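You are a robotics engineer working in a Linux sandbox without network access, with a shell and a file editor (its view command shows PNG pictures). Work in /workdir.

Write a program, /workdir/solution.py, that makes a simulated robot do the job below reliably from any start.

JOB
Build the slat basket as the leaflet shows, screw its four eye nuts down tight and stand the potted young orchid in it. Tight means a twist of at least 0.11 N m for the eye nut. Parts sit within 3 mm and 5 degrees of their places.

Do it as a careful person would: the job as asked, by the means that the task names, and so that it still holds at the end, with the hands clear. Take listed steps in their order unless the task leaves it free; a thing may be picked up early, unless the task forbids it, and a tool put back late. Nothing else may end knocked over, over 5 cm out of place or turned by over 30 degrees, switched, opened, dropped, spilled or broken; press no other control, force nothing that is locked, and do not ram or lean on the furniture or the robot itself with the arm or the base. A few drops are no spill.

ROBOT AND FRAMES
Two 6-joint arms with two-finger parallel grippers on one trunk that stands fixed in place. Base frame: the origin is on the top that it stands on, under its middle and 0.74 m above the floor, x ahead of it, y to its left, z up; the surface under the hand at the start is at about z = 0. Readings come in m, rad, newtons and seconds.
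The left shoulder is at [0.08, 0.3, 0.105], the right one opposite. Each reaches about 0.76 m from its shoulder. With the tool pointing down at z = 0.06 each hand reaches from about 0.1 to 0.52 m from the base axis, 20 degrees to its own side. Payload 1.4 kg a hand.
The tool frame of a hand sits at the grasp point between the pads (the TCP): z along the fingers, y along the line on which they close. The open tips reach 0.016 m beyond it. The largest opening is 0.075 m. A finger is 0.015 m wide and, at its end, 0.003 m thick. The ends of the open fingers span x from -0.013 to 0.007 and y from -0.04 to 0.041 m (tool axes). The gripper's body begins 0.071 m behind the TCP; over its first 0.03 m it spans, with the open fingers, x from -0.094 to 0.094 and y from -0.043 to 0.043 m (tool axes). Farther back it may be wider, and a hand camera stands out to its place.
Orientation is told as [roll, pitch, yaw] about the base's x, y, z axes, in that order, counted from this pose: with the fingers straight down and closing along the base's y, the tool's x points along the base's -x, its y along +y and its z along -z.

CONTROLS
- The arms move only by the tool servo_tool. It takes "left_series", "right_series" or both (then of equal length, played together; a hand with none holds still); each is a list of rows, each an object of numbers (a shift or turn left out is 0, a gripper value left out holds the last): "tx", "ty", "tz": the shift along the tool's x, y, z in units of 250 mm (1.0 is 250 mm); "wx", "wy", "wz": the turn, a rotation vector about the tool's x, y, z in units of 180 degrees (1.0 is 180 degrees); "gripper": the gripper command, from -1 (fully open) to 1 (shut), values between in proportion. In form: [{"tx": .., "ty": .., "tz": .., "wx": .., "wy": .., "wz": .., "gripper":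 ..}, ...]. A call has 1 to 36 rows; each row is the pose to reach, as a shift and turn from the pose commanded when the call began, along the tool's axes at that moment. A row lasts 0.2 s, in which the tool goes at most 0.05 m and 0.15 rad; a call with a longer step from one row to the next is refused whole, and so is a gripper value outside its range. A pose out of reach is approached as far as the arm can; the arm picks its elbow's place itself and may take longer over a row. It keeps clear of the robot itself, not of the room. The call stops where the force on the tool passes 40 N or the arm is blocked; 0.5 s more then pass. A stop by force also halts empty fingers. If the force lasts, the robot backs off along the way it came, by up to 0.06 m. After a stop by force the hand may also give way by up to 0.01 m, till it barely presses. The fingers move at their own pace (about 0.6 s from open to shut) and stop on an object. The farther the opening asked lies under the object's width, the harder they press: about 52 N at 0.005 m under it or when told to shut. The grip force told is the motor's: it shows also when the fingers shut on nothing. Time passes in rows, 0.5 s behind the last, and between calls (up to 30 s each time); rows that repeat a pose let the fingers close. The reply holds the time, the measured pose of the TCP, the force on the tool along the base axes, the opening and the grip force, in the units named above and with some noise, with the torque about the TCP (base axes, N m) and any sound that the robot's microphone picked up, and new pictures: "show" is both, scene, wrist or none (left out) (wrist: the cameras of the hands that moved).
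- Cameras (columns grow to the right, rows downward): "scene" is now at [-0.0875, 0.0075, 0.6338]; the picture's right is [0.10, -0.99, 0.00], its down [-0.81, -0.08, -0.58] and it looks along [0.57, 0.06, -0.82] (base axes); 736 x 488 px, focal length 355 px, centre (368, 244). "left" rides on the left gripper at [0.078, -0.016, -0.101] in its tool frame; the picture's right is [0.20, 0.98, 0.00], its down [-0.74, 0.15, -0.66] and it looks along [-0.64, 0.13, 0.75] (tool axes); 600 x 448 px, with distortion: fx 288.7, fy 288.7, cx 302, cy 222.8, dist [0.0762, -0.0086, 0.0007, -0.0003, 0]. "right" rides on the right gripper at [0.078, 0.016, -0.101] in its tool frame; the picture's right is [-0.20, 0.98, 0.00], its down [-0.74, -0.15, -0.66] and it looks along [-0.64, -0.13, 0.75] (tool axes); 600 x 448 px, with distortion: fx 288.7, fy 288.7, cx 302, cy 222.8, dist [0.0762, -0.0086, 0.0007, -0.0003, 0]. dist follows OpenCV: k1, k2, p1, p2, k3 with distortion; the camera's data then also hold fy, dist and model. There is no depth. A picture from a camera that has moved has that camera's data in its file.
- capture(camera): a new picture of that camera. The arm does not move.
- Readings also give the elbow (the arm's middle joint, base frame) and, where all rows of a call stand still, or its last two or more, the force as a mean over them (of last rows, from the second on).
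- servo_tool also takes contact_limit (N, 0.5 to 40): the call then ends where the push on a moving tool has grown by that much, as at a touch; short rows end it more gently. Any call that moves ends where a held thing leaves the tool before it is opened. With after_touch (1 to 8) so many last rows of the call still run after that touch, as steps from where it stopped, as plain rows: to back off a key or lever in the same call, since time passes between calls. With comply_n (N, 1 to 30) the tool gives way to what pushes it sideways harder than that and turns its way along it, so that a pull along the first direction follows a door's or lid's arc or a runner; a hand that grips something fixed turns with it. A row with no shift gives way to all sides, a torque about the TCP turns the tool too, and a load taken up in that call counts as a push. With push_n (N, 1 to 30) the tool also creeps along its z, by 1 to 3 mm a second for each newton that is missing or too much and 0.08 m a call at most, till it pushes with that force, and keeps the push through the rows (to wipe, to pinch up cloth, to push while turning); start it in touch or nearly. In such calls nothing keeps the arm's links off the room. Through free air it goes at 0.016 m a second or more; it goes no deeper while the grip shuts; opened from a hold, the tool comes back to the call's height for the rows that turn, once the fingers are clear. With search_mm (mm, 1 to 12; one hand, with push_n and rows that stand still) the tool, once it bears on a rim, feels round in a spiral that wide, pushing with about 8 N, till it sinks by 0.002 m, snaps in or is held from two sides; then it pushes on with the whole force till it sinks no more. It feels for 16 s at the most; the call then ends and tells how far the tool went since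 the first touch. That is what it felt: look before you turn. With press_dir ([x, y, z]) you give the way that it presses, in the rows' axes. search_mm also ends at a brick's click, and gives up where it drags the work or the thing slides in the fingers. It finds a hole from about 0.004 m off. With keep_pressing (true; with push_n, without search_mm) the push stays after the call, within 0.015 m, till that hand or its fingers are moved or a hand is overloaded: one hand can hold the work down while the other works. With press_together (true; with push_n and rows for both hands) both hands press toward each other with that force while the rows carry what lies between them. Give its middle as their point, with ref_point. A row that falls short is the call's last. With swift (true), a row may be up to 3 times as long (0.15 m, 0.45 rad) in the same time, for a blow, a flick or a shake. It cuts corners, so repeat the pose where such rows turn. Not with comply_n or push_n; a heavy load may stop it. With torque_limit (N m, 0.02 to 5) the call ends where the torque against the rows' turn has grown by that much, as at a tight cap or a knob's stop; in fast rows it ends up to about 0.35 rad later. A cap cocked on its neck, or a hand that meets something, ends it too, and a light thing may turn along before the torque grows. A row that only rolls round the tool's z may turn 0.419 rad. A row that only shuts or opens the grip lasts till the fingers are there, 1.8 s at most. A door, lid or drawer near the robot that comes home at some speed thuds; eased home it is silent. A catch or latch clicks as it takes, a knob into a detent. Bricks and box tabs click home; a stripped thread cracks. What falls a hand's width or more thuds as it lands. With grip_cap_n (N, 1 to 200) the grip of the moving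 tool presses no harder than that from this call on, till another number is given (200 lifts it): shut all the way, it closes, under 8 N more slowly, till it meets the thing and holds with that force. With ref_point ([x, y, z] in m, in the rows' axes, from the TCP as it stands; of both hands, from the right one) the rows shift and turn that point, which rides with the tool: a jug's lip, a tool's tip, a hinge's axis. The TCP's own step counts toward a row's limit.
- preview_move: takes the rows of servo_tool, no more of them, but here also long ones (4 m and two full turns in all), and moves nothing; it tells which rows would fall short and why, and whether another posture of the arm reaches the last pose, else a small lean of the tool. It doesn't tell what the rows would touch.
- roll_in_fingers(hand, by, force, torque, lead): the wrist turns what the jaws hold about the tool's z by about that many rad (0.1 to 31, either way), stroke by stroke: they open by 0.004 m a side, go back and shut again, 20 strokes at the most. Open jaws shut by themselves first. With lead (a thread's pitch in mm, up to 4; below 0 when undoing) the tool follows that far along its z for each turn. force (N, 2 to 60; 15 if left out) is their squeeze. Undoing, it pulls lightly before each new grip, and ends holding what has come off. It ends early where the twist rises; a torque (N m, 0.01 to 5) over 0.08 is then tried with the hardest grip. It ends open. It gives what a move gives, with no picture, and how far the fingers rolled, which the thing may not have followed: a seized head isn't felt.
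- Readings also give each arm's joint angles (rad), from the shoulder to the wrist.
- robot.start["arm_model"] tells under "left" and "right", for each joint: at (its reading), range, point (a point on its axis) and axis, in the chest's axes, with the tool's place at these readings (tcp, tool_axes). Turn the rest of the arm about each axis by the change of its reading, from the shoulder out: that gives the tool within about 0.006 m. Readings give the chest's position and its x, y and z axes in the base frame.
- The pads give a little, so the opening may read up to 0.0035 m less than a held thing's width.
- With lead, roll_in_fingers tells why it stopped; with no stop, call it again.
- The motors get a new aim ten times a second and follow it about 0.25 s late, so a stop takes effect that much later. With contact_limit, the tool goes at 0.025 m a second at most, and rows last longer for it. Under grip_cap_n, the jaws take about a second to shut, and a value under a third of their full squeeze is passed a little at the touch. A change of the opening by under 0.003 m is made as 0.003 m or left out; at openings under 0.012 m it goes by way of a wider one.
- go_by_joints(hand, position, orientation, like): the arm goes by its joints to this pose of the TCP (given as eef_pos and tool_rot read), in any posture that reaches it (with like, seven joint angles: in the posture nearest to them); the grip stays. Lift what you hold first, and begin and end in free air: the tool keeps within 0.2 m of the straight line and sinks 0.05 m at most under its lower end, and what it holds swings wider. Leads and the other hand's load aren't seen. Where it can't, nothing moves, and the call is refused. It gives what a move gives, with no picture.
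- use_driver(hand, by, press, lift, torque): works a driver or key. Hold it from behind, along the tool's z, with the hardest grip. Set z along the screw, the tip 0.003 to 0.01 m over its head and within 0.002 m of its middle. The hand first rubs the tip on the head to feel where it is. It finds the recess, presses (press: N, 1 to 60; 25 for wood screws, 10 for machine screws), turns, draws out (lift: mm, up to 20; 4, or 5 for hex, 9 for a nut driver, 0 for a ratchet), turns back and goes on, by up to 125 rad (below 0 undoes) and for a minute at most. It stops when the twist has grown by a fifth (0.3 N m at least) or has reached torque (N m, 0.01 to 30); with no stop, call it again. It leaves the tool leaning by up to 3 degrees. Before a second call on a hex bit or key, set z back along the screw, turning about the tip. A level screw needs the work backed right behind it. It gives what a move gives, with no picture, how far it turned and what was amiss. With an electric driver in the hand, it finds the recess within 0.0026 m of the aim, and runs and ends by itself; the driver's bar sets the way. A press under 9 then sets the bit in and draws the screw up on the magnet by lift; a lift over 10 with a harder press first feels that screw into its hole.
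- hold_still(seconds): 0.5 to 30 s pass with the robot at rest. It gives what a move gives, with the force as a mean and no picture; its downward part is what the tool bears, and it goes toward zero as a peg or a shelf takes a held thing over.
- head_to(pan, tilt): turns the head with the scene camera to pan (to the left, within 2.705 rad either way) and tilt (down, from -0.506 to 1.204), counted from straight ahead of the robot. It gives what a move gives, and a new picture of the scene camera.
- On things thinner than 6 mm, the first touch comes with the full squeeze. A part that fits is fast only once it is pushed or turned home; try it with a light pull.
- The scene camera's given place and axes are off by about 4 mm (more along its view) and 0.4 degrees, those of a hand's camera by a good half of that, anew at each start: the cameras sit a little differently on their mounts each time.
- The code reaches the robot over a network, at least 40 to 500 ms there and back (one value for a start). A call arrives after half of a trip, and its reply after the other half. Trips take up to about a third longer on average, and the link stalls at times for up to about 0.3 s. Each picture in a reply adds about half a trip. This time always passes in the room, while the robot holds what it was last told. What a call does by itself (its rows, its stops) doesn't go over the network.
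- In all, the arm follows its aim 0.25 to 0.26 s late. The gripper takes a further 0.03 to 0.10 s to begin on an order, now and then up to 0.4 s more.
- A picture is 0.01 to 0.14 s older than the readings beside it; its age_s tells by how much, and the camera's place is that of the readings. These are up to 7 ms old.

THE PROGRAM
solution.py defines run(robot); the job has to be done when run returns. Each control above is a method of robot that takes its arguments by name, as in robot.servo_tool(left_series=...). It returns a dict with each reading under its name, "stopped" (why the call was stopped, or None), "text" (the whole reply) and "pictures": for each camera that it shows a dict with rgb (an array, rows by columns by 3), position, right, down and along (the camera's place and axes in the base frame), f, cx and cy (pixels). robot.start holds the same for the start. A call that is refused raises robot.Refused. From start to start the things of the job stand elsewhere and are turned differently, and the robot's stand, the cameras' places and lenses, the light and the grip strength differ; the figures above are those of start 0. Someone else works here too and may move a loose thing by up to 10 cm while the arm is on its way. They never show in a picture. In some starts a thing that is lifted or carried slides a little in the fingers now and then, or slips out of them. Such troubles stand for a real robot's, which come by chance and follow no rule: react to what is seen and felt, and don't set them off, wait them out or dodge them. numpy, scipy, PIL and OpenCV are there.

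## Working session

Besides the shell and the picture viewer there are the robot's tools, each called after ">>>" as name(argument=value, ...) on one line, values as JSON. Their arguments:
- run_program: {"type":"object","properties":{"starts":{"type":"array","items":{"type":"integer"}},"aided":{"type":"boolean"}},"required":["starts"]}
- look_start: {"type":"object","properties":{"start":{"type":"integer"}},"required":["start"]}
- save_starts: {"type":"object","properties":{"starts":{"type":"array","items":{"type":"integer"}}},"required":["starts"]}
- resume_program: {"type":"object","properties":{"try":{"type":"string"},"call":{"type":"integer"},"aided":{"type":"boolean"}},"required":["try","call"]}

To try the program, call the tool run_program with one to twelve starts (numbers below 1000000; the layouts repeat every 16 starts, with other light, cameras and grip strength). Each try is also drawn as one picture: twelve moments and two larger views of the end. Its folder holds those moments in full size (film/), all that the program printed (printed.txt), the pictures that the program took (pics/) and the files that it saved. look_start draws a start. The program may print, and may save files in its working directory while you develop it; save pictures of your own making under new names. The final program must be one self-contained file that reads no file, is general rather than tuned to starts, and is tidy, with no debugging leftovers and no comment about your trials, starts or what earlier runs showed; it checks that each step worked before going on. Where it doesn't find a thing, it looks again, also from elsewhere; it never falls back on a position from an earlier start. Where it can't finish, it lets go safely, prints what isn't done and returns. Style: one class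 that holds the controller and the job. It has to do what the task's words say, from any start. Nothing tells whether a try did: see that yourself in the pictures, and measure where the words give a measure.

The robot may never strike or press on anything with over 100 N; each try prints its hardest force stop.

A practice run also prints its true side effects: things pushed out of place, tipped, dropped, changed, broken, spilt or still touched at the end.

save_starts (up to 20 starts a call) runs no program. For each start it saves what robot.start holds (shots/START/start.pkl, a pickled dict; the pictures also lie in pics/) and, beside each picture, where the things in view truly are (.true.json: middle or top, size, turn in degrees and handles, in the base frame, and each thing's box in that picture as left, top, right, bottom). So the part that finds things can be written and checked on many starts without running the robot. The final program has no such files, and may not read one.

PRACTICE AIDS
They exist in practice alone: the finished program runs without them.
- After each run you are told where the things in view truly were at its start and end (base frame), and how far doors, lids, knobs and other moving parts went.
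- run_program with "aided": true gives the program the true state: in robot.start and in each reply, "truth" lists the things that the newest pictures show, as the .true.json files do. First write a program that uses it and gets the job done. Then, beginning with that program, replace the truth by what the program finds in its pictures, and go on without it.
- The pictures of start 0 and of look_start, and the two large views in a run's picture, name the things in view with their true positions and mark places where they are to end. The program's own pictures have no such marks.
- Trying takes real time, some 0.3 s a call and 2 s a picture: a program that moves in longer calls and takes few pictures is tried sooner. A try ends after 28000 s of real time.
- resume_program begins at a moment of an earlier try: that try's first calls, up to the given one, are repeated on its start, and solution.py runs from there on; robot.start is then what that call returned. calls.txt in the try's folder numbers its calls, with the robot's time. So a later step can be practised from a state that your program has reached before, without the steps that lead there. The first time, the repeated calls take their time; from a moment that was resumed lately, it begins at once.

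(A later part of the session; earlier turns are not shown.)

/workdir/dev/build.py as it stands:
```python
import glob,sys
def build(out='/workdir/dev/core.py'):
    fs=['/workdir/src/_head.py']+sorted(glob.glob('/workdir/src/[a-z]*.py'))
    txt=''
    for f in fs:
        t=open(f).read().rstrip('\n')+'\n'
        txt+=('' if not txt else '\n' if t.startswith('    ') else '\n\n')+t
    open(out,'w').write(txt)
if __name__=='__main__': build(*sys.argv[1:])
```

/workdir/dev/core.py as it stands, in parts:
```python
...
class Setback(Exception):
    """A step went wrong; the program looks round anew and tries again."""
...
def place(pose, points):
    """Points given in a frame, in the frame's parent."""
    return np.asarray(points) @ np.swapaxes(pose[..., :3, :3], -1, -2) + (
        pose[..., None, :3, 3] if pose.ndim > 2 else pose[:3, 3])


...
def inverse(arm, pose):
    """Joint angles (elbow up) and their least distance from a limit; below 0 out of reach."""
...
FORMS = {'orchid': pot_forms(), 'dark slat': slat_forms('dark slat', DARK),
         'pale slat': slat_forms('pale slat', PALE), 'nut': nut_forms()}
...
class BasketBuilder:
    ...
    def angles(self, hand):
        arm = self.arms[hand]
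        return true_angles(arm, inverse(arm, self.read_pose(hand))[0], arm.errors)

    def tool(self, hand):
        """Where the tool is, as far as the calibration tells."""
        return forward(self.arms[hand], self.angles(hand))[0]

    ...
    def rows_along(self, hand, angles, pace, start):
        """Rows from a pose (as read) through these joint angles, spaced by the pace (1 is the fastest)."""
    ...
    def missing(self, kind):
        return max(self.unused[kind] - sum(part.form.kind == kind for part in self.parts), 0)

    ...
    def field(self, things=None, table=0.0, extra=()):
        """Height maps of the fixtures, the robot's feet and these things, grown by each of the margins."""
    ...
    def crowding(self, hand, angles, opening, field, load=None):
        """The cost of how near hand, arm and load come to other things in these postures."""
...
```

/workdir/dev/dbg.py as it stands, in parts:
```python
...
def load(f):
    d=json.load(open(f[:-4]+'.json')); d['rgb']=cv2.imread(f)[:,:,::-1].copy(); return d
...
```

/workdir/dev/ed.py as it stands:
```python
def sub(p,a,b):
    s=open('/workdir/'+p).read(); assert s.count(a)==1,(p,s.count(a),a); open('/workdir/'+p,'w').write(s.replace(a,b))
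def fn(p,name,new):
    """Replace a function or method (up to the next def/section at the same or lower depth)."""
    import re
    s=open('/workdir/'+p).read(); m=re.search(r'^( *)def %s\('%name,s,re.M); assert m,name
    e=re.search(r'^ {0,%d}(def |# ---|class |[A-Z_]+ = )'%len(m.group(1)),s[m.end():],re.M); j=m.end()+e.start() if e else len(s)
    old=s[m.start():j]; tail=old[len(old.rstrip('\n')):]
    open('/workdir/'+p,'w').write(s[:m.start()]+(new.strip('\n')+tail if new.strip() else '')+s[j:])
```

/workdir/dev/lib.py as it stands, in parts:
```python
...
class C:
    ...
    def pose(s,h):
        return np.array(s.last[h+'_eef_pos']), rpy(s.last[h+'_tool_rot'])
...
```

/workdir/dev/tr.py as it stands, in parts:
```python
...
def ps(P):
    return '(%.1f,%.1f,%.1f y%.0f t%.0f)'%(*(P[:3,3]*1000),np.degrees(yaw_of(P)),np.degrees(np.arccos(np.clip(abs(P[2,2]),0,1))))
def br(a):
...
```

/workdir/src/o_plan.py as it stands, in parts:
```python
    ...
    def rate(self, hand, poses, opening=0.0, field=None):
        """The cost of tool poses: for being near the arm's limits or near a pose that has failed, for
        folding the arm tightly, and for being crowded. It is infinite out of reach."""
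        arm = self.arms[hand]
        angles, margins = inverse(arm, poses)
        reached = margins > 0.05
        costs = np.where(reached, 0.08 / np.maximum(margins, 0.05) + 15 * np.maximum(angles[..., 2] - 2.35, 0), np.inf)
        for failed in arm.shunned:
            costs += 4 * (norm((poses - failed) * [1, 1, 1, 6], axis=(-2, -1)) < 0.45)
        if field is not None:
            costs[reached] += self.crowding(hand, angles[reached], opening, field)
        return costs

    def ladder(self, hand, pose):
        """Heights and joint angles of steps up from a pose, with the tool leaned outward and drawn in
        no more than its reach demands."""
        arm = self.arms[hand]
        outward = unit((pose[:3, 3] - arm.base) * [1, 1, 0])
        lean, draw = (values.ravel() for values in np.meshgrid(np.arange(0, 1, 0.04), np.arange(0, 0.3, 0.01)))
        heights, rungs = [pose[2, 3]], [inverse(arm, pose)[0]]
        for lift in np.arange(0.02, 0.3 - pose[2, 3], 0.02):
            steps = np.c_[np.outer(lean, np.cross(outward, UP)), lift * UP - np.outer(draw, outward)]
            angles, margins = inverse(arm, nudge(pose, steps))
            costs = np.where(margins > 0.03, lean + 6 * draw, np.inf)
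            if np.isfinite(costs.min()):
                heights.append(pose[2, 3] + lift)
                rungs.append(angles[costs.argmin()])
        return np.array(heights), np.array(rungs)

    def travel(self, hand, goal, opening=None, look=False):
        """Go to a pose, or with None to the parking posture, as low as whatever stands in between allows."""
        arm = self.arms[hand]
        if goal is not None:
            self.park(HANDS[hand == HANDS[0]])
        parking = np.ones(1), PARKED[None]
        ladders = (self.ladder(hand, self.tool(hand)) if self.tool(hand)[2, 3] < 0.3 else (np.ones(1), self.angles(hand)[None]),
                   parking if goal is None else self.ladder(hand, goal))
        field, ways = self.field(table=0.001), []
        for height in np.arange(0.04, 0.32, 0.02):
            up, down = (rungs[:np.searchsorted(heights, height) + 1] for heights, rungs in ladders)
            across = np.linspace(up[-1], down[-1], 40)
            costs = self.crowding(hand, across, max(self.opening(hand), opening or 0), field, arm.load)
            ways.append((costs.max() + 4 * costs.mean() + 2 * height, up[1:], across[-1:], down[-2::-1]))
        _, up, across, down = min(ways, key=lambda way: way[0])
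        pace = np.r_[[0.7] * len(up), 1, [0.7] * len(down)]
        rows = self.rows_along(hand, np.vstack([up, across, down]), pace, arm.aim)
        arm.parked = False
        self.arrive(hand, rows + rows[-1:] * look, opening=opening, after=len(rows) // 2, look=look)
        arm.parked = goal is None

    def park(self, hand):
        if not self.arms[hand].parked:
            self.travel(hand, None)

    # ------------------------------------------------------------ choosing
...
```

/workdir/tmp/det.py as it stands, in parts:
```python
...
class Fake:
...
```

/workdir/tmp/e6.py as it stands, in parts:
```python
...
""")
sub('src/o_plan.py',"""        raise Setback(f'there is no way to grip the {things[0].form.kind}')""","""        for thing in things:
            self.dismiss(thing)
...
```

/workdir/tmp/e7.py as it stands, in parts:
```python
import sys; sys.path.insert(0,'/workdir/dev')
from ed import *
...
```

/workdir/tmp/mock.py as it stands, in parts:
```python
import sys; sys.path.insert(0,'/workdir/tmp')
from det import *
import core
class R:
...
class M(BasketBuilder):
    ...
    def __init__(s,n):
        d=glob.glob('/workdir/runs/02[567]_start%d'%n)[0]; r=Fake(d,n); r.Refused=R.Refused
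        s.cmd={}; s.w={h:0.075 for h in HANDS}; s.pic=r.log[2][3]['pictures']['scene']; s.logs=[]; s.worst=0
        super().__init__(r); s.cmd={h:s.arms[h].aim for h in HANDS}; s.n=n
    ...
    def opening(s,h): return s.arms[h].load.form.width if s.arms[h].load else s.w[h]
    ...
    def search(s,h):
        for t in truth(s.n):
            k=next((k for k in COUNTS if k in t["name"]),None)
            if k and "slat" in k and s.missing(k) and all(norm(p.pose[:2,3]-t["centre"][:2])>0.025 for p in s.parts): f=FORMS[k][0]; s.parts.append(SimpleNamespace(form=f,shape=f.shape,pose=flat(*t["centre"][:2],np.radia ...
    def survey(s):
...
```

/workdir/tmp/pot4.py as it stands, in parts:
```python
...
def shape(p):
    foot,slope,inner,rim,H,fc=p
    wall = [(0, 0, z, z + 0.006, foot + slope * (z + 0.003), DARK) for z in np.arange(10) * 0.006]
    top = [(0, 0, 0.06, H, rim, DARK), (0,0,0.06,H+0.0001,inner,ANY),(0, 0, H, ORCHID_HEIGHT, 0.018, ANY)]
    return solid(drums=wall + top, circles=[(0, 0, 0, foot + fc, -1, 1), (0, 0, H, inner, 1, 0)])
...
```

View /workdir/tmp/o.png

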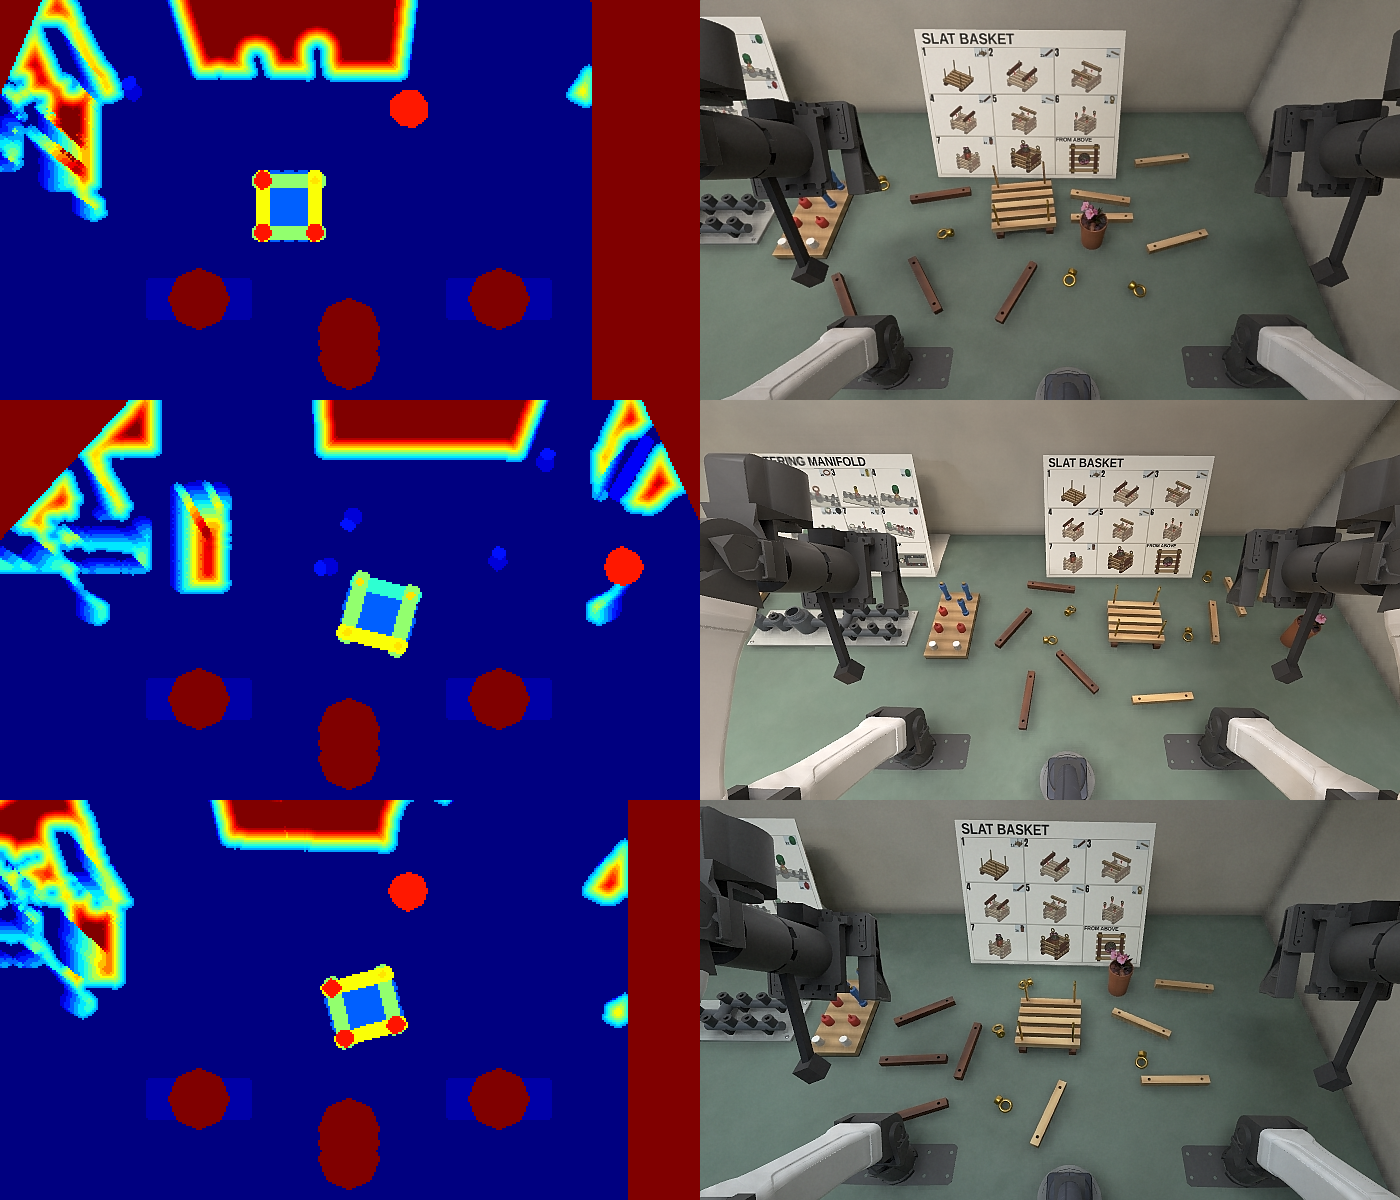

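```bash
cd /workdir; ls runs | tail -32 | tr '\n' ' '; ls runs/034_start28/pics | head -5; python3 - <<'E'
import sys; sys.path.insert(0,'/workdir/dev')
from ed import *
sub('tmp/mock.py',"""d=glob.glob('/workdir/runs/02[567]_start%d'%n)[0]; r=Fake(d,n); r.Refused=R.Refused""","""d=sorted(glob.glob('/workdir/runs/03?_start%d'%(n+16)))[0]; r=Fake(d,n+16); r.Refused=R.Refused""")
sub('tmp/mock.py',"s.pic=r.log[2][3]['pictures']['scene']","s.pic=load([f for f in sorted(glob.glob(d+'/pics/*_scene.png')) if '/000' not in f][0])")
sub('tmp/mock.py',"""if k and "slat" in k and s.missing(k) and all(norm(p.pose[:2,3]-t["centre"][:2])>0.025 for p in s.parts): f=FORMS[k][0];""","""if k and s.missing(k) and all(norm(p.pose[:2,3]-t["centre"][:2])>0.035 for p in s.parts): f=FORMS[k][int(k=='nut')];""")
sub('tmp/mock.py',"from det import *","from det import *\nfrom dbg import load")
E
rm -f tmp/surv*.pkl; cd dev; (timeout 570 python3 ../tmp/mock.py 0 1 2 3 4 5 6 7 > ../tmp/m1.txt 2>&1 &) ; timeout 560 python3 ../tmp/mock.py 8 9 10 11 12 13 14 15 > ../tmp/m2.txt 2>&1; sleep 10; grep -v "basket is built" ../tmp/m1.txt ../tmp/m2.txt -h | uniq | sed -E 's/ v\([^)]*\)/v/g; s/ [LR]:[a-z][0-4]\.[0-9]v?//g; s/ [LR]:n~(6|7|12|13)\.[0-9]\*?v//g; s/ CROWD6@[0-9/]*//g' | cut -c1-320
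```

```text
026_start15 026_start8 026_start9 027_start16 027_start17 027_start18 027_start19 027_start20 027_start21 027_start22 027_start23 027_start24 027_start25 027_start26 027_start27 028_start17 028_start18 028_start19 028_start20 029_start0 029_start1 030_start18 030_start19 030_start20 030_start21 031_start20 032_start20 033_start20 034_start28 034_start29 034_start30 034_start31 000_left.json
000_left.png
000_right.json
000_right.png
000_scene.json
Traceback (most recent call last):
  File "/workdir/dev/../tmp/mock.py", line 72, in <module>
    t0=time.time(); s=M(n)
                      ~^^^
  File "/workdir/dev/../tmp/mock.py", line 10, in __init__
    d=sorted(glob.glob('/workdir/runs/03?_start%d'%(n+16)))[0]; r=Fake(d,n+16); r.Refused=R.Refused
      ~~~~~~~~~~~~~~~~~~~~~~~~~~~~~~~~~~~~~~~~~~~~~~~~~~~~~^^^
IndexError: list index out of range
Traceback (most recent call last):
  File "/workdir/dev/../tmp/mock.py", line 72, in <module>
    t0=time.time(); s=M(n)
                      ~^^^
  File "/workdir/dev/../tmp/mock.py", line 10, in __init__
    d=sorted(glob.glob('/workdir/runs/03?_start%d'%(n+16)))[0]; r=Fake(d,n+16); r.Refused=R.Refused
      ~~~~~~~~~~~~~~~~~~~~~~~~~~~~~~~~~~~~~~~~~~~~~~~~~~~~~^^^
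IndexError: list index out of range
```

```bash
cd /workdir; ls runs/027_start16/pics | tr '\n' ' '; python3 - <<'E'
import sys; sys.path.insert(0,'/workdir/dev')
from ed import *
sub('tmp/mock.py',"sorted(glob.glob('/workdir/runs/03?_start%d'%(n+16)))[0]","sorted(glob.glob('/workdir/runs/0[23]?_start%d'%(n+16)))[0]")
E
cat > tmp/mk.sh <<'E'
cd /workdir/dev; python3 build.py; (timeout 570 python3 ../tmp/mock.py 0 1 2 3 4 5 6 7 > ../tmp/m1.txt 2>&1 ) & timeout 560 python3 ../tmp/mock.py 8 9 10 11 12 13 14 15 > ../tmp/m2.txt 2>&1; wait; grep -v "basket is built" ../tmp/m1.txt ../tmp/m2.txt -h | uniq | sed -E 's/ v\([^)]*\)/v/g; s/ [LR]:[a-z][0-4]\.[0-9]v?//g; s/ [LR]:n~(6|7|12|13)\.[0-9]\*?v//g; s/ CROWD6@[0-9/]*v?//g' | cut -c1-320
E
bash tmp/mk.sh
```

```text
000_left.json 000_left.png 000_right.json 000_right.png 000_scene.json 000_scene.png 004_scene.json 004_scene.png 0 cpu 34 sim 554 calls 259 pics 103 found pale slat found pale slat site(0.25,0.12,0;3.4s) R:p15.0* CROWD8@17/20v R:n~14.0*v
1 cpu 27 sim 517 calls 249 pics 101 found pale slat site(0.22,0.09,105;4.1s) L:n~11.5v
2 cpu 25 sim 552 calls 257 pics 103 site(0.28,-0.12,15;4.0s)
3 cpu 30 sim 534 calls 248 pics 100 site(0.23,0.00,105;4.2s) R:n~14.6*v
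4 cpu 29 sim 553 calls 259 pics 103 site(0.23,-0.03,90;5.9s)
5 cpu 30 sim 564 calls 262 pics 106 site(0.20,0.00,90;4.0s) L:n~13.3* CROWD16@7/9v R:p7.1*v
6 cpu 35 sim 612 calls 275 pics 107 found pale slat site(0.23,0.09,105;4.4s) R:p6.4 CROWD68@5/35
7 cpu 23 sim 555 calls 258 pics 103 site(0.26,0.09,105;3.3s)
8 cpu 30 sim 541 calls 249 pics 100 site(0.26,0.00,90;4.1s) L:n~9.4v
9 cpu 30 sim 595 calls 265 pics 106 site(0.25,-0.09,45;5.8s) L:d5.3
10 cpu 23 sim 518 calls 246 pics 100 site(0.23,-0.09,60;4.0s) R:n~20.7*v
11 cpu 30 sim 542 calls 258 pics 103 found nut site(0.25,-0.03,105;3.5s) L:d9.2* CROWD68@5/34v
12 cpu 27 sim 555 calls 255 pics 103 site(0.25,0.06,120;3.2s)
13 cpu 36 sim 580 calls 271 pics 109 site(0.23,0.09,120;7.3s) L:d6.5*v
14 cpu 33 sim 582 calls 269 pics 109 site(0.22,0.06,105;5.5s)
15 cpu 23 sim 549 calls 258 pics 103 site(0.28,0.00,90;3.2s)
```

```bash
cd /workdir; cat > tmp/m6.py <<'E'
from mock import *
from tr import ps,br
class V(M):
    def arrive(s,h,rows,**kw):
        if 'after' in kw and s.basket.pose is not None:
            a=inverse(s.arms[h],np.array(rows))[0]; c=s.crowding(h,a,s.opening(h),s.field(),s.arms[h].load)
            if c[2:].max(initial=0)>15:
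                load=s.arms[h].load; print(s.n,h,'grip',load and load.grip,br(s.basket),[br(p) for p in s.parts])
                c0=s.crowding(h,a,s.opening(h),s.field(),None)
                for r,k,k0,q in list(zip(rows,c,c0,a))[:14]: print('  ',ps(r),int(k),int(k0),q.round(2),'load zmin %.3f'%place(r@load.held,np.vstack(load.shape.pieces))[:,2].min() if load else '')
                sys.exit()
        super().arrive(h,rows,**kw)
V(int(sys.argv[1])).build()
E
cd tmp; python3 m6.py 6 > a.txt & python3 m6.py 11 > b.txt; wait; cat a.txt b.txt
```

```text
6 right grip 13 floor(230.0,90.0,0.0 y105 t0) ['orchid(288.9,-359.1,0.0 y0 t0)', 'nut~(281.3,-57.5,10.1 y140 t77)', 'nut~(119.6,64.3,10.1 y20 t77)', 'nut~(233.6,-304.9,10.1 y-90 t77)', 'nut(186.7,-506.4,0.0 y104 t0)']
   (148.9,-353.0,91.8 y86 t25) 1 1 [-0.3  -0.49  2.33  1.47 -0.4  -1.42] load zmin 0.064
   (160.5,-349.1,108.4 y90 t23) 0 0 [-0.26 -0.48  2.25  1.5  -0.38 -1.37] load zmin 0.081
   (176.4,-343.0,119.1 y98 t21) 0 0 [-0.21 -0.44  2.18  1.5  -0.35 -1.28] load zmin 0.090
   (191.9,-335.7,129.6 y105 t19) 0 0 [-0.15 -0.4   2.11  1.5  -0.33 -1.19] load zmin 0.098
   (206.8,-327.2,139.8 y112 t18) 0 0 [-0.1  -0.36  2.05  1.49 -0.3  -1.11] load zmin 0.107
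   (221.2,-317.8,149.5 y119 t16) 68 0 [-0.05 -0.32  1.98  1.49 -0.28 -1.02] load zmin 0.115
   (234.9,-307.2,159.0 y127 t15) 29 0 [ 0.   -0.28  1.91  1.48 -0.25 -0.94] load zmin 0.123
   (248.0,-295.7,168.1 y134 t13) 1 0 [ 0.05 -0.24  1.85  1.48 -0.23 -0.86] load zmin 0.132
   (260.4,-283.2,176.8 y141 t13) 1 0 [ 0.1  -0.21  1.78  1.48 -0.2  -0.77] load zmin 0.140
   (272.0,-269.7,185.2 y149 t12) 0 0 [ 0.15 -0.17  1.72  1.47 -0.18 -0.69] load zmin 0.149
   (282.9,-255.3,193.2 y156 t12) 0 0 [ 0.2  -0.13  1.65  1.47 -0.15 -0.61] load zmin 0.157
   (292.9,-240.0,200.9 y163 t13) 0 0 [ 0.25 -0.09  1.59  1.47 -0.13 -0.53] load zmin 0.166
   (302.0,-223.8,208.3 y171 t13) 0 0 [ 0.3  -0.06  1.53  1.46 -0.11 -0.45] load zmin 0.174
   (310.2,-206.8,215.3 y178 t14) 0 0 [ 0.35 -0.02  1.46  1.46 -0.08 -0.37] load zmin 0.182
11 left grip 48 floor(245.0,-30.0,0.0 y105 t0) ['orchid(469.9,-117.1,0.0 y0 t0)', 'pale slat(363.7,-159.7,7.5 y62 t0)', 'pale slat(222.9,-213.5,7.5 y90 t0)', 'nut~(331.2,146.8,10.1 y120 t77)', 'nut~(288.3,-156.0,10.1 y-100 t77)', 'nut~(181.0,140.4,10.1 y-30 t77)', 'nut~(481.1,90.2,10.1 y-160 t77)']
   (158.7,291.5,88.6 y110 t27) 1 1 [-0.51 -0.11  2.26  1.46  0.09 -0.64] load zmin 0.061
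   (158.6,291.6,103.8 y112 t23) 1 0 [-0.54 -0.2   2.24  1.5   0.12 -0.59] load zmin 0.074
   (158.7,291.4,110.5 y114 t20) 1 0 [-0.58 -0.28  2.24  1.5   0.15 -0.55] load zmin 0.078
   (158.6,291.5,117.0 y115 t17) 0 0 [-0.62 -0.36  2.24  1.5   0.18 -0.5 ] load zmin 0.081
   (150.4,280.5,118.5 y116 t14) 1 1 [-0.71 -0.41  2.24  1.5   0.16 -0.4 ] load zmin 0.078
   (129.2,258.5,114.7 y116 t11) 68 1 [-0.87 -0.44  2.26  1.5   0.09 -0.25] load zmin 0.071
   (103.7,241.4,112.2 y116 t9) 68 8 [-1.04 -0.47  2.27  1.49  0.02 -0.09] load zmin 0.066
   (75.0,230.2,111.2 y115 t8) 68 8 [-1.2  -0.51  2.29  1.49 -0.05  0.07] load zmin 0.064
   (44.6,225.8,111.8 y115 t9) 68 68 [-1.37 -0.54  2.3   1.48 -0.12  0.23] load zmin 0.064
   (14.0,228.4,114.0 y114 t12) 8 8 [-1.54 -0.57  2.31  1.48 -0.19  0.4 ] load zmin 0.067
   (-15.0,238.0,117.8 y114 t15) 1 1 [-1.71 -0.6   2.33  1.47 -0.26  0.56] load zmin 0.074
   (-40.6,254.1,123.1 y112 t19) 1 1 [-1.88 -0.63  2.34  1.47 -0.33  0.72] load zmin 0.083
   (-61.6,275.6,129.7 y111 t23) 1 1 [-2.05 -0.66  2.36  1.46 -0.41  0.88] load zmin 0.095
   (-76.6,301.3,137.3 y110 t27) 1 1 [-2.21 -0.7   2.37  1.45 -0.48  1.05] load zmin 0.109
```

```bash
cd /workdir; cat > tmp/e8.py <<'E'
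import sys; sys.path.insert(0,'/workdir/dev')
from ed import *
sub('src/o_plan.py',"""        folding the arm tightly, and for being crowded.""","""        folding the arm tightly or swinging it backward, and for being crowded.""")
sub('src/o_plan.py',"""        costs = np.where(reached, 0.08 / np.maximum(margins, 0.05) + 15 * np.maximum(angles[..., 2] - 2.35, 0), np.inf)
""","""        strain = 15 * np.maximum(angles[..., 2] - 2.35, 0) + 5 * np.maximum(abs(angles[..., 0]) - 1.6, 0)
        costs = np.where(reached, 0.08 / np.maximum(margins, 0.05) + strain, np.inf)
""")
sub('src/o_plan.py',"""with the tool leaned outward and drawn in
        no more than""","""with the tool leaned outward and drawn in or
        out no more than""")
sub('src/o_plan.py',"np.arange(0, 0.3, 0.01)))","np.arange(-0.15, 0.3, 0.01)))")
sub('src/o_plan.py',"lean + 6 * draw,","lean + 6 * abs(draw),")
fn('src/o_plan.py','travel','''
    def travel(self, hand, goal, opening=None, look=False):
        """Go to a pose, or with None to the parking posture, as low as whatever stands in between allows."""
        arm, field, ways = self.arms[hand], self.field(table=0.001), []

        def crowding(angles):
            return self.crowding(hand, angles, max(self.opening(hand), opening or 0), field, arm.load)

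        if goal is not None:
            self.park(HANDS[hand == HANDS[0]])
        ladders = self.ladder(hand, self.tool(hand)), (np.ones(1), PARKED[None]) if goal is None else self.ladder(hand, goal)
        for height in np.arange(0.04, 0.32, 0.02):
            up, down = (rungs[:np.searchsorted(heights, height) + 1] for heights, rungs in ladders)
            across = crowding(np.linspace(up[-1], down[-1], 40))
            climbs = sum((costs - np.minimum.accumulate(costs)).max() for costs in map(crowding, (up, down)))
            ways.append((across.max() + 4 * across.mean() + climbs + 2 * height, up[1:], down[::-1]))
        cost, up, down = min(ways, key=lambda way: way[0])
        if goal is not None and cost > BLOCKED and self.idle < PATIENCE / 2:
            arm.shunned.append(goal)
            raise Setback('there is no free way to a pose')
        rows = self.rows_along(hand, np.vstack([up, down]), np.r_[[0.7] * len(up), 1, [0.7] * (len(down) - 1)], arm.aim)
        arm.parked = False
        self.arrive(hand, rows + rows[-1:] * look, opening=opening, after=len(rows) // 2, look=look)
        arm.parked = goal is None
''')
sub('src/o_plan.py',"""        heights, rungs = [pose[2, 3]], [inverse(arm, pose)[0]]
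""","""        heights, rungs = [pose[2, 3]], [inverse(arm, pose)[0]]
""")
E
python3 tmp/e8.py; bash tmp/mk.sh
```

```text
0 cpu 17 sim 554 calls 258 pics 103 site(0.25,0.12,0;4.7s) R:p15.0* CROWD8@17/20v R:n~14.0*v
1 cpu 12 sim 517 calls 248 pics 101 site(0.22,0.09,105;2.8s) L:n~11.5v
2 cpu 16 sim 552 calls 256 pics 103 site(0.28,-0.12,15;4.0s)
3 cpu 15 sim 534 calls 247 pics 100 site(0.23,0.00,105;3.2s) R:n~14.6*v
4 cpu 13 sim 553 calls 258 pics 103 site(0.23,-0.03,90;2.5s)
5 cpu 16 sim 564 calls 261 pics 106 site(0.20,0.00,90;4.6s) L:n~13.3* CROWD16@7/9v R:p7.1*v
6 cpu 17 sim 608 calls 273 pics 107 site(0.23,0.09,105;3.6s) R:p6.4
7 cpu 15 sim 555 calls 257 pics 103 site(0.26,0.09,105;5.5s)
8 cpu 17 sim 541 calls 248 pics 100 site(0.26,0.00,90;4.3s) L:n~9.4v
9 cpu 14 sim 595 calls 264 pics 106 site(0.25,-0.09,45;3.2s) L:d5.3
10 cpu 13 sim 518 calls 245 pics 100 site(0.23,-0.09,60;2.7s) R:n~20.7*v
11 cpu 16 sim 541 calls 257 pics 103 site(0.25,-0.03,105;2.8s) L:d9.2*v
12 cpu 13 sim 564 calls 256 pics 103 site(0.25,0.06,120;3.1s)
13 cpu 17 sim 580 calls 270 pics 109 site(0.23,0.09,120;4.9s) L:d6.5*v
14 cpu 15 sim 582 calls 268 pics 109 site(0.22,0.06,105;3.6s)
15 cpu 13 sim 549 calls 257 pics 103 site(0.28,0.00,90;2.6s)
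```

```bash
cat /workdir/tmp/lg; cat /workdir/tmp/scr.sh
```

```text
#!/bin/bash
# lg run from to [all]
f=$(ls -d /workdir/runs/$1*)/out.txt
awk -v a=$2 -v b=$3 '$1+0>=a && $1+0<=b' $f | grep -v -e '> park' -e 'turned_over' | if [ -z "$4" ]; then grep -v '^ *[0-9]* *[0-9.]*  *\. '; else cat; fi | cut -c1-${W:-210}
#!/bin/bash
# lines of screw steps
f=$(ls -d /workdir/runs/$1*)/out.txt
awk '/> screw/{on=1} on&&/> (add|survey|put_down|inspect)/{on=0} on' $f | sed -e "s/'push_n'/P/; s/'torque_limit'/TL/; s/{'swift': True}/SW/; s/stopped in row/st/" | cut -c1-${W:-150}
```

>>> run_program(starts=[32,33,34,35,36,37,38,39], aided=true)

```text
start 32: the program ran to its end; ended at 1785 s after 681 calls; force stops 0; side effects: none; picture: runs/037_start32/film.png
truly, at the start (base frame, m): slat basket floor middle [0.397, 0.096, 0.049], turned -84.0 degrees; dark slat middle [0.439, 0.286, 0.008], turned 101.0 degrees; dark slat middle [0.214, 0.275, 0.008], turned 33.0 degrees; pale slat middle [0.312, -0.229, 0.008], turned -72.0 degrees; pale slat middle [0.373, -0.075, 0.008], turned -89.0 degrees; dark slat middle [0.199, 0.096, 0.008], turned 154.0 degrees; pale slat middle [0.548, -0.231, 0.008], turned 99.0 degrees; pale slat middle [0.43, -0.075, 0.008], turned -101.0 degrees; potted young orchid middle [0.318, -0.052, 0.06], turned -171.0 degrees; eye nut middle [0.475, 0.428, 0.006], turned -69.0 degrees; eye nut middle [0.227, -0.006, 0.006], turned -111.0 degrees; eye nut middle [0.203, -0.136, 0.006], turned -34.0 degrees; eye nut middle [0.334, 0.26, 0.006], turned 179.0 degrees; blue mister middle [0.401, 0.512, 0.042], turned -90.0 degrees; blue mister middle [0.453, 0.512, 0.042], turned -90.0 degrees; outlet block middle [0.375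, 0.54, 0.009], turned -90.0 degrees
truly, at the end (base frame, m): slat basket floor middle [0.234, 0.117, 0.049], turned -28.0 degrees; dark slat middle [0.189, 0.141, 0.037], turned 62.0 degrees; dark slat middle [0.28, 0.093, 0.067], turned -118.0 degrees; pale slat middle [0.211, 0.071, 0.052], turned 152.0 degrees; pale slat middle [0.259, 0.163, 0.082], turned -29.0 degrees; dark slat middle [0.189, 0.142, 0.067], turned -118.0 degrees; dark slat middle [0.28, 0.093, 0.037], turned 62.0 degrees; pale slat middle [0.259, 0.163, 0.052], turned -29.0 degrees; pale slat middle [0.21, 0.071, 0.082], turned -29.0 degrees; potted young orchid middle [0.461, -0.163, 0.027], turned 130.0 degrees; eye nut middle [0.305, 0.138, 0.108], turned 39.0 degrees; eye nut middle [0.213, 0.187, 0.108], turned 24.0 degrees; eye nut middle [0.256, 0.046, 0.108], turned 28.0 degrees; eye nut middle [0.164, 0.095, 0.108], turned -170.0 degrees
calls 681 sim 1785 real 2340 left {'orchid': 1, 'dark slat': 0, 'pale slat': 0, 'nut': 0}
230 gauge: the nut is not in the fingers
384 take: the nut is not in the fingers
402 grasp: the nut is not in the fingers
550 take: the orchid is not in the fingers
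560 add: a part is not to be found
570 add: a part is not to be found
580 add: a part is not to be found
590 add: a part is not to be found
600 add: a part is not to be found
610 add: a part is not to be found
620 add: a part is not to be found
630 add: a part is not to be found

start 33: the program ran to its end; ended at 1355 s after 582 calls; force stops 0; side effects: none; picture: runs/037_start33/film.png
truly, at the start (base frame, m): slat basket floor middle [0.189, -0.007, 0.049], turned 163.0 degrees; dark slat middle [0.235, 0.338, 0.008], turned 172.0 degrees; dark slat middle [0.368, 0.209, 0.008], turned -86.0 degrees; pale slat middle [0.565, -0.272, 0.008], turned -47.0 degrees; pale slat middle [0.382, -0.149, 0.008], turned -91.0 degrees; dark slat middle [0.449, 0.225, 0.008], turned -86.0 degrees; dark slat middle [0.575, 0.324, 0.008], turned 17.0 degrees; pale slat middle [0.255, -0.198, 0.008], turned -112.0 degrees; pale slat middle [0.464, -0.088, 0.008], turned -39.0 degrees; potted young orchid middle [0.331, -0.034, 0.06], turned -89.0 degrees; eye nut middle [0.361, 0.355, 0.006], turned -105.0 degrees; eye nut middle [0.498, 0.015, 0.006], turned 96.0 degrees; eye nut middle [0.383, 0.046, 0.006], turned -148.0 degrees; eye nut middle [0.329, -0.149, 0.006], turned 66.0 degrees; blue mister middle [0.401, 0.462, 0.042], turned -90.0 degrees; blue mister middle [0.453, 0.462, 0.042], turned -90.0 degrees
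truly, at the end (base frame, m): slat basket floor middle [0.21, 0.096, 0.049], turned 95.0 degrees; dark slat middle [0.205, 0.147, 0.037], turned -175.0 degrees; dark slat middle [0.215, 0.044, 0.037], turned -175.0 degrees; pale slat middle [0.262, 0.1, 0.052], turned 95.0 degrees; pale slat middle [0.158, 0.091, 0.082], turned -85.0 degrees; dark slat middle [0.215, 0.044, 0.067], turned 5.0 degrees; dark slat middle [0.206, 0.148, 0.067], turned 5.0 degrees; pale slat middle [0.159, 0.091, 0.052], turned -85.0 degrees; pale slat middle [0.262, 0.101, 0.082], turned -85.0 degrees; potted young orchid middle [0.212, 0.094, 0.09], turned -83.0 degrees; eye nut middle [0.163, 0.04, 0.108], turned 180.0 degrees; eye nut middle [0.267, 0.049, 0.108], turned 19.0 degrees; eye nut middle [0.258, 0.152, 0.108], turned 17.0 degrees; eye nut middle [0.154, 0.143, 0.108], turned -22.0 degrees
calls 582 sim 1355 real 2003 left {'orchid': 0, 'dark slat': 0, 'pale slat': 0, 'nut': 0}
384 grasp: the nut is not in the fingers
392 grasp: the nut is not in the fingers
496 grasp: the nut is not in the fingers

start 34: the program ran to its end; ended at 1202 s after 559 calls; force stops 0; side effects: none; picture: runs/037_start34/film.png
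truly, at the start (base frame, m): slat basket floor middle [0.374, -0.171, 0.049], turned 87.0 degrees; dark slat middle [0.17, 0.088, 0.008], turned 175.0 degrees; dark slat middle [0.239, -0.022, 0.008], turned -139.0 degrees; pale slat middle [0.521, -0.565, 0.008], turned 150.0 degrees; pale slat middle [0.172, -0.21, 0.008], turned 94.0 degrees; dark slat middle [0.365, 0.136, 0.008], turned 148.0 degrees; dark slat middle [0.505, 0.045, 0.008], turned 81.0 degrees; pale slat middle [0.473, -0.46, 0.008], turned -178.0 degrees; pale slat middle [0.385, -0.38, 0.008], turned -11.0 degrees; potted young orchid middle [0.33, -0.56, 0.06], turned -160.0 degrees; eye nut middle [0.423, -0.009, 0.006], turned 55.0 degrees; eye nut middle [0.327, 0.041, 0.006], turned 9.0 degrees; eye nut middle [0.343, -0.305, 0.006], turned -101.0 degrees; eye nut middle [0.547, -0.405, 0.006], turned -115.0 degrees; blue mister middle [0.401, 0.262, 0.042], turned -90.0 degrees; blue mister middle [0.453, 0.318, 0.042], turned -90.0 degrees
truly, at the end (base frame, m): slat basket floor middle [0.223, -0.073, 0.049], turned 70.0 degrees; dark slat middle [0.241, -0.025, 0.037], turned 160.0 degrees; dark slat middle [0.205, -0.123, 0.037], turned 160.0 degrees; pale slat middle [0.272, -0.091, 0.082], turned -110.0 degrees; pale slat middle [0.175, -0.056, 0.082], turned 70.0 degrees; dark slat middle [0.241, -0.025, 0.067], turned 160.0 degrees; dark slat middle [0.205, -0.122, 0.067], turned 160.0 degrees; pale slat middle [0.272, -0.092, 0.052], turned -110.0 degrees; pale slat middle [0.174, -0.057, 0.052], turned 70.0 degrees; potted young orchid middle [0.33, -0.56, 0.06], turned -160.0 degrees; eye nut middle [0.192, -0.007, 0.108], turned 166.0 degrees; eye nut middle [0.362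, -0.308, 0.018], turned -173.0 degrees; eye nut middle [0.156, -0.104, 0.108], turned -68.0 degrees; eye nut middle [0.254, -0.14, 0.108], turned -86.0 degrees
calls 559 sim 1202 real 1681 left {'orchid': 1, 'dark slat': 0, 'pale slat': 0, 'nut': 1}

start 35: the program ran to its end; ended at 1429 s after 565 calls; force stops 1, the hardest at 42 N; side effects: none; picture: runs/037_start35/film.png
truly, at the start (base frame, m): slat basket floor middle [0.431, 0.081, 0.049], turned -138.0 degrees; dark slat middle [0.334, 0.272, 0.008], turned 38.0 degrees; dark slat middle [0.465, 0.303, 0.008], turned 81.0 degrees; pale slat middle [0.365, -0.315, 0.008], turned -73.0 degrees; pale slat middle [0.38, -0.14, 0.008], turned -88.0 degrees; dark slat middle [0.215, 0.034, 0.008], turned -27.0 degrees; dark slat middle [0.192, 0.228, 0.008], turned -68.0 degrees; pale slat middle [0.443, -0.178, 0.008], turned -90.0 degrees; pale slat middle [0.493, -0.147, 0.008], turned -103.0 degrees; potted young orchid middle [0.222, -0.324, 0.06], turned -70.0 degrees; eye nut middle [0.185, 0.12, 0.006], turned -133.0 degrees; eye nut middle [0.314, -0.065, 0.006], turned -114.0 degrees; eye nut middle [0.264, -0.156, 0.006], turned -93.0 degrees; eye nut middle [0.151, -0.195, 0.006], turned 165.0 degrees; blue mister middle [0.401, 0.462, 0.042], turned -90.0 degrees; blue mister middle [0.453, 0.462, 0.042], turned -90.0 degrees
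truly, at the end (base frame, m): slat basket floor middle [0.232, 0.007, 0.049], turned 73.0 degrees; dark slat middle [0.216, -0.043, 0.037], turned -17.0 degrees; dark slat middle [0.247, 0.056, 0.067], turned -16.0 degrees; pale slat middle [0.182, 0.021, 0.052], turned 73.0 degrees; pale slat middle [0.281, -0.009, 0.052], turned -106.0 degrees; dark slat middle [0.247, 0.057, 0.037], turned -16.0 degrees; dark slat middle [0.217, -0.043, 0.067], turned -17.0 degrees; pale slat middle [0.182, 0.022, 0.082], turned -106.0 degrees; pale slat middle [0.282, -0.008, 0.082], turned -107.0 degrees; potted young orchid middle [0.234, 0.005, 0.09], turned -56.0 degrees; eye nut middle [0.297, 0.042, 0.108], turned -162.0 degrees; eye nut middle [0.267, -0.058, 0.108], turned 124.0 degrees; eye nut middle [0.197, 0.072, 0.108], turned -12.0 degrees; eye nut middle [0.167, -0.028, 0.108], turned 123.0 degrees
calls 565 sim 1429 real 2013 left {'orchid': 0, 'dark slat': 0, 'pale slat': 0, 'nut': 0}
243 take: the nut is not where it was seen

start 36: the program ran to its end; ended at 1554 s after 574 calls; force stops 0; side effects: none; picture: runs/037_start36/film.png
truly, at the start (base frame, m): slat basket floor middle [0.385, 0.14, 0.049], turned -80.0 degrees; dark slat middle [0.334, 0.369, 0.008], turned -86.0 degrees; dark slat middle [0.375, 0.247, 0.008], turned 175.0 degrees; pale slat middle [0.209, 0.03, 0.008], turned 128.0 degrees; pale slat middle [0.111, -0.115, 0.008], turned 139.0 degrees; dark slat middle [0.456, 0.383, 0.008], turned -86.0 degrees; dark slat middle [0.503, 0.334, 0.008], turned 100.0 degrees; pale slat middle [0.443, -0.227, 0.008], turned 113.0 degrees; pale slat middle [0.449, 0.006, 0.008], turned -24.0 degrees; potted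 young orchid middle [0.328, -0.227, 0.06], turned -163.0 degrees; eye nut middle [0.225, 0.135, 0.006], turned -138.0 degrees; eye nut middle [0.147, 0.135, 0.006], turned -66.0 degrees; eye nut middle [0.192, 0.217, 0.006], turned -152.0 degrees; blue mister middle [0.401, 0.562, 0.042], turned -90.0 degrees; slat basket leaflet middle [0.644, 0.15, 0.133], turned -90.0 degrees; blue mister middle [0.453, 0.562, 0.042], turned -90.0 degrees
truly, at the end (base frame, m): slat basket floor middle [0.231, -0.085, 0.049], turned -130.0 degrees; dark slat middle [0.197, -0.125, 0.037], turned 140.0 degrees; dark slat middle [0.264, -0.046, 0.037], turned 140.0 degrees; pale slat middle [0.191, -0.052, 0.052], turned 50.0 degrees; pale slat middle [0.27, -0.119, 0.052], turned 50.0 degrees; dark slat middle [0.197, -0.126, 0.067], turned 140.0 degrees; dark slat middle [0.264, -0.046, 0.067], turned 140.0 degrees; pale slat middle [0.271, -0.118, 0.082], turned -130.0 degrees; pale slat middle [0.191, -0.053, 0.082], turned -130.0 degrees; potted young orchid middle [0.328, -0.227, 0.06], turned -163.0 degrees; eye nut middle [0.224, -0.012, 0.108], turned -166.0 degrees; eye nut middle [0.424, 0.461, 0.012], turned -172.0 degrees; eye nut middle [0.237, -0.158, 0.108], turned -78.0 degrees; eye nut middle [0.157, -0.092, 0.108], turned 116.0 degrees
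calls 574 sim 1554 real 1971 left {'orchid': 1, 'dark slat': 0, 'pale slat': 0, 'nut': 1}
62 lay: there is no free way to a pose
62 lay: there is no free way to a pose
62 lay: there is no free way to a pose
62 lay: there is no free way to a pose
62 lay: there is no free way to a pose
62 lay: there is no free way to a pose
62 lay: there is no free way to a pose
204 gauge: the nut is not in the fingers
302 lay: the nut is not in the fingers
408 gauge: the nut is not in the fingers
419 lay: the nut is not in the fingers
507 take: the nut is not where it was seen

start 37: the program ran to its end; ended at 1372 s after 522 calls; force stops 0; side effects: none; picture: runs/037_start37/film.png
truly, at the start (base frame, m): slat basket floor middle [0.166, 0.022, 0.049], turned -6.0 degrees; dark slat middle [0.197, 0.422, 0.008], turned 140.0 degrees; dark slat middle [0.424, 0.38, 0.008], turned -104.0 degrees; pale slat middle [0.188, -0.112, 0.008], turned -176.0 degrees; pale slat middle [0.492, 0.106, 0.008], turned 102.0 degrees; dark slat middle [0.341, 0.084, 0.008], turned 94.0 degrees; dark slat middle [0.481, 0.282, 0.008], turned -85.0 degrees; pale slat middle [0.258, 0.208, 0.008], turned 157.0 degrees; pale slat middle [0.595, -0.044, 0.008], turned -180.0 degrees; potted young orchid middle [0.551, -0.201, 0.06], turned 7.0 degrees; eye nut middle [0.283, 0.106, 0.006], turned 163.0 degrees; eye nut middle [0.318, 0.332, 0.006], turned 142.0 degrees; eye nut middle [0.267, -0.203, 0.006], turned -75.0 degrees; eye nut middle [0.43, -0.176, 0.006], turned 76.0 degrees; slat basket leaflet middle [0.641, 0.218, 0.133], turned -91.0 degrees; blue mister middle [0.401, 0.562, 0.042], turned -90.0 degrees
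truly, at the end (base frame, m): slat basket floor middle [0.26, -0.026, 0.049], turned -80.0 degrees; dark slat middle [0.269, -0.078, 0.067], turned 10.0 degrees; dark slat middle [0.25, 0.024, 0.037], turned -170.0 degrees; pale slat middle [0.209, -0.035, 0.082], turned -80.0 degrees; pale slat middle [0.311, -0.018, 0.052], turned 100.0 degrees; dark slat middle [0.269, -0.078, 0.037], turned 10.0 degrees; dark slat middle [0.25, 0.024, 0.067], turned 10.0 degrees; pale slat middle [0.209, -0.035, 0.052], turned 100.0 degrees; pale slat middle [0.311, -0.018, 0.082], turned -80.0 degrees; potted young orchid middle [0.551, -0.201, 0.06], turned 7.0 degrees; eye nut middle [0.2, 0.016, 0.108], turned -180.0 degrees; eye nut middle [0.302, 0.034, 0.108], turned 17.0 degrees; eye nut middle [0.217, -0.087, 0.108], turned -70.0 degrees; eye nut middle [0.106, 0.075, 0.012], turned -65.0 degrees
calls 522 sim 1372 real 1747 left {'orchid': 1, 'dark slat': 0, 'pale slat': 0, 'nut': 1}
424 gauge: the nut is not in the fingers
428 take: the nut is not where it was seen
438 add: a part is not to be found
448 add: a part is not to be found
451 take: the nut is not where it was seen
461 add: a part is not to be found
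471 add: a part is not to be found
481 add: a part is not to be found
491 add: a part is not to be found
501 add: a part is not to be found
511 add: a part is not to be found
521 add: a part is not to be found

start 38: the program ran to its end; ended at 915 s after 273 calls; force stops 0; side effects: none; picture: runs/037_start38/film.png
truly, at the start (base frame, m): slat basket floor middle [0.365, -0.15, 0.049], turned -90.0 degrees; dark slat middle [0.253, -0.192, 0.008], turned -101.0 degrees; dark slat middle [0.193, -0.086, 0.008], turned 81.0 degrees; pale slat middle [0.365, -0.338, 0.008], turned -98.0 degrees; pale slat middle [0.469, -0.237, 0.008], turned -85.0 degrees; dark slat middle [0.458, 0.069, 0.008], turned -70.0 degrees; dark slat middle [0.248, 0.106, 0.008], turned -105.0 degrees; pale slat middle [0.365, -0.494, 0.008], turned -13.0 degrees; pale slat middle [0.144, -0.358, 0.008], turned -94.0 degrees; potted young orchid middle [0.288, -0.358, 0.06], turned -7.0 degrees; eye nut middle [0.367, 0.034, 0.006], turned -87.0 degrees; eye nut middle [0.125, 0.046, 0.006], turned 19.0 degrees; eye nut middle [0.214, -0.305, 0.006], turned -88.0 degrees; eye nut middle [0.291, -0.045, 0.006], turned 145.0 degrees; blue mister middle [0.401, 0.262, 0.042], turned -90.0 degrees; blue mister middle [0.453, 0.318, 0.042], turned -90.0 degrees
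truly, at the end (base frame, m): slat basket floor middle [0.227, 0.085, 0.049], turned -164.0 degrees; dark slat middle [0.177, 0.071, 0.068], turned -74.0 degrees; dark slat middle [0.277, 0.099, 0.068], turned 106.0 degrees; pale slat middle [0.241, 0.035, 0.083], turned 15.0 degrees; pale slat middle [0.213, 0.135, 0.053], turned -164.0 degrees; dark slat middle [0.276, 0.1, 0.038], turned -74.0 degrees; dark slat middle [0.177, 0.071, 0.038], turned -74.0 degrees; pale slat middle [0.241, 0.036, 0.053], turned 16.0 degrees; pale slat middle [0.144, -0.358, 0.008], turned -94.0 degrees; potted young orchid middle [0.288, -0.358, 0.06], turned -7.0 degrees; eye nut middle [0.367, 0.034, 0.006], turned -87.0 degrees; eye nut middle [0.125, 0.046, 0.006], turned 19.0 degrees; eye nut middle [0.214, -0.305, 0.006], turned -88.0 degrees; eye nut middle [0.291, -0.045, 0.006], turned 145.0 degrees
calls 273 sim 915 real 998 left {'orchid': 1, 'dark slat': 0, 'pale slat': 1, 'nut': 4}
143 add: a part is not to be found
151 choose_grip: there is no way to grip the pale slat
162 add: a part is not to be found
173 add: a part is not to be found
184 add: a part is not to be found
195 add: a part is not to be found
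203 choose_grip: there is no way to grip the pale slat
206 take: the pale slat is not where it was seen
217 add: a part is not to be found
228 add: a part is not to be found
239 add: a part is not to be found
250 add: a part is not to be found

start 39: the program ran to its end; ended at 1163 s after 477 calls; force stops 0; side effects: none; picture: runs/037_start39/film.png
truly, at the start (base frame, m): slat basket floor middle [0.384, 0.014, 0.049], turned 91.0 degrees; dark slat middle [0.16, 0.147, 0.008], turned 131.0 degrees; dark slat middle [0.371, 0.22, 0.008], turned 108.0 degrees; pale slat middle [0.289, -0.379, 0.008], turned 153.0 degrees; pale slat middle [0.296, -0.264, 0.008], turned 31.0 degrees; dark slat middle [0.441, 0.182, 0.008], turned -95.0 degrees; dark slat middle [0.586, 0.301, 0.008], turned 10.0 degrees; pale slat middle [0.408, -0.174, 0.008], turned -91.0 degrees; pale slat middle [0.511, -0.256, 0.008], turned 161.0 degrees; potted young orchid middle [0.16, -0.088, 0.06], turned 144.0 degrees; eye nut middle [0.525, 0.366, 0.006], turned -167.0 degrees; eye nut middle [0.273, -0.071, 0.006], turned 52.0 degrees; eye nut middle [0.355, -0.138, 0.006], turned 133.0 degrees; eye nut middle [0.486, -0.137, 0.006], turned 71.0 degrees; blue mister middle [0.401, 0.462, 0.042], turned -90.0 degrees; blue mister middle [0.453, 0.462, 0.042], turned -90.0 degrees
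truly, at the end (base frame, m): slat basket floor middle [0.272, 0.047, 0.049], turned 97.0 degrees; dark slat middle [0.265, 0.099, 0.037], turned 7.0 degrees; dark slat middle [0.279, -0.004, 0.037], turned -172.0 degrees; pale slat middle [0.22, 0.041, 0.082], turned -83.0 degrees; pale slat middle [0.323, 0.055, 0.052], turned 97.0 degrees; dark slat middle [0.264, 0.099, 0.067], turned 7.0 degrees; dark slat middle [0.277, -0.004, 0.067], turned 7.0 degrees; pale slat middle [0.323, 0.054, 0.082], turned -83.0 degrees; pale slat middle [0.22, 0.041, 0.052], turned -83.0 degrees; potted young orchid middle [0.16, -0.088, 0.06], turned 144.0 degrees; eye nut middle [0.528, 0.362, 0.012], turned -76.0 degrees; eye nut middle [0.227, -0.011, 0.108], turned 107.0 degrees; eye nut middle [0.213, 0.092, 0.108], turned 177.0 degrees; eye nut middle [0.317, 0.106, 0.108], turned -150.0 degrees
calls 477 sim 1163 real 1635 left {'orchid': 1, 'dark slat': 0, 'pale slat': 0, 'nut': 1}
270 compare: the basket is not where it was seen
435 grasp: the nut is not in the fingers
440 take: the nut is not where it was seen
443 take: the nut is not where it was seen
446 take: the nut is not where it was seen
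449 take: the nut is not where it was seen
452 take: the nut is not where it was seen
455 take: the nut is not where it was seen
458 take: the nut is not where it was seen
461 take: the nut is not where it was seen
464 take: the nut is not where it was seen
467 take: the nut is not where it was seen
```

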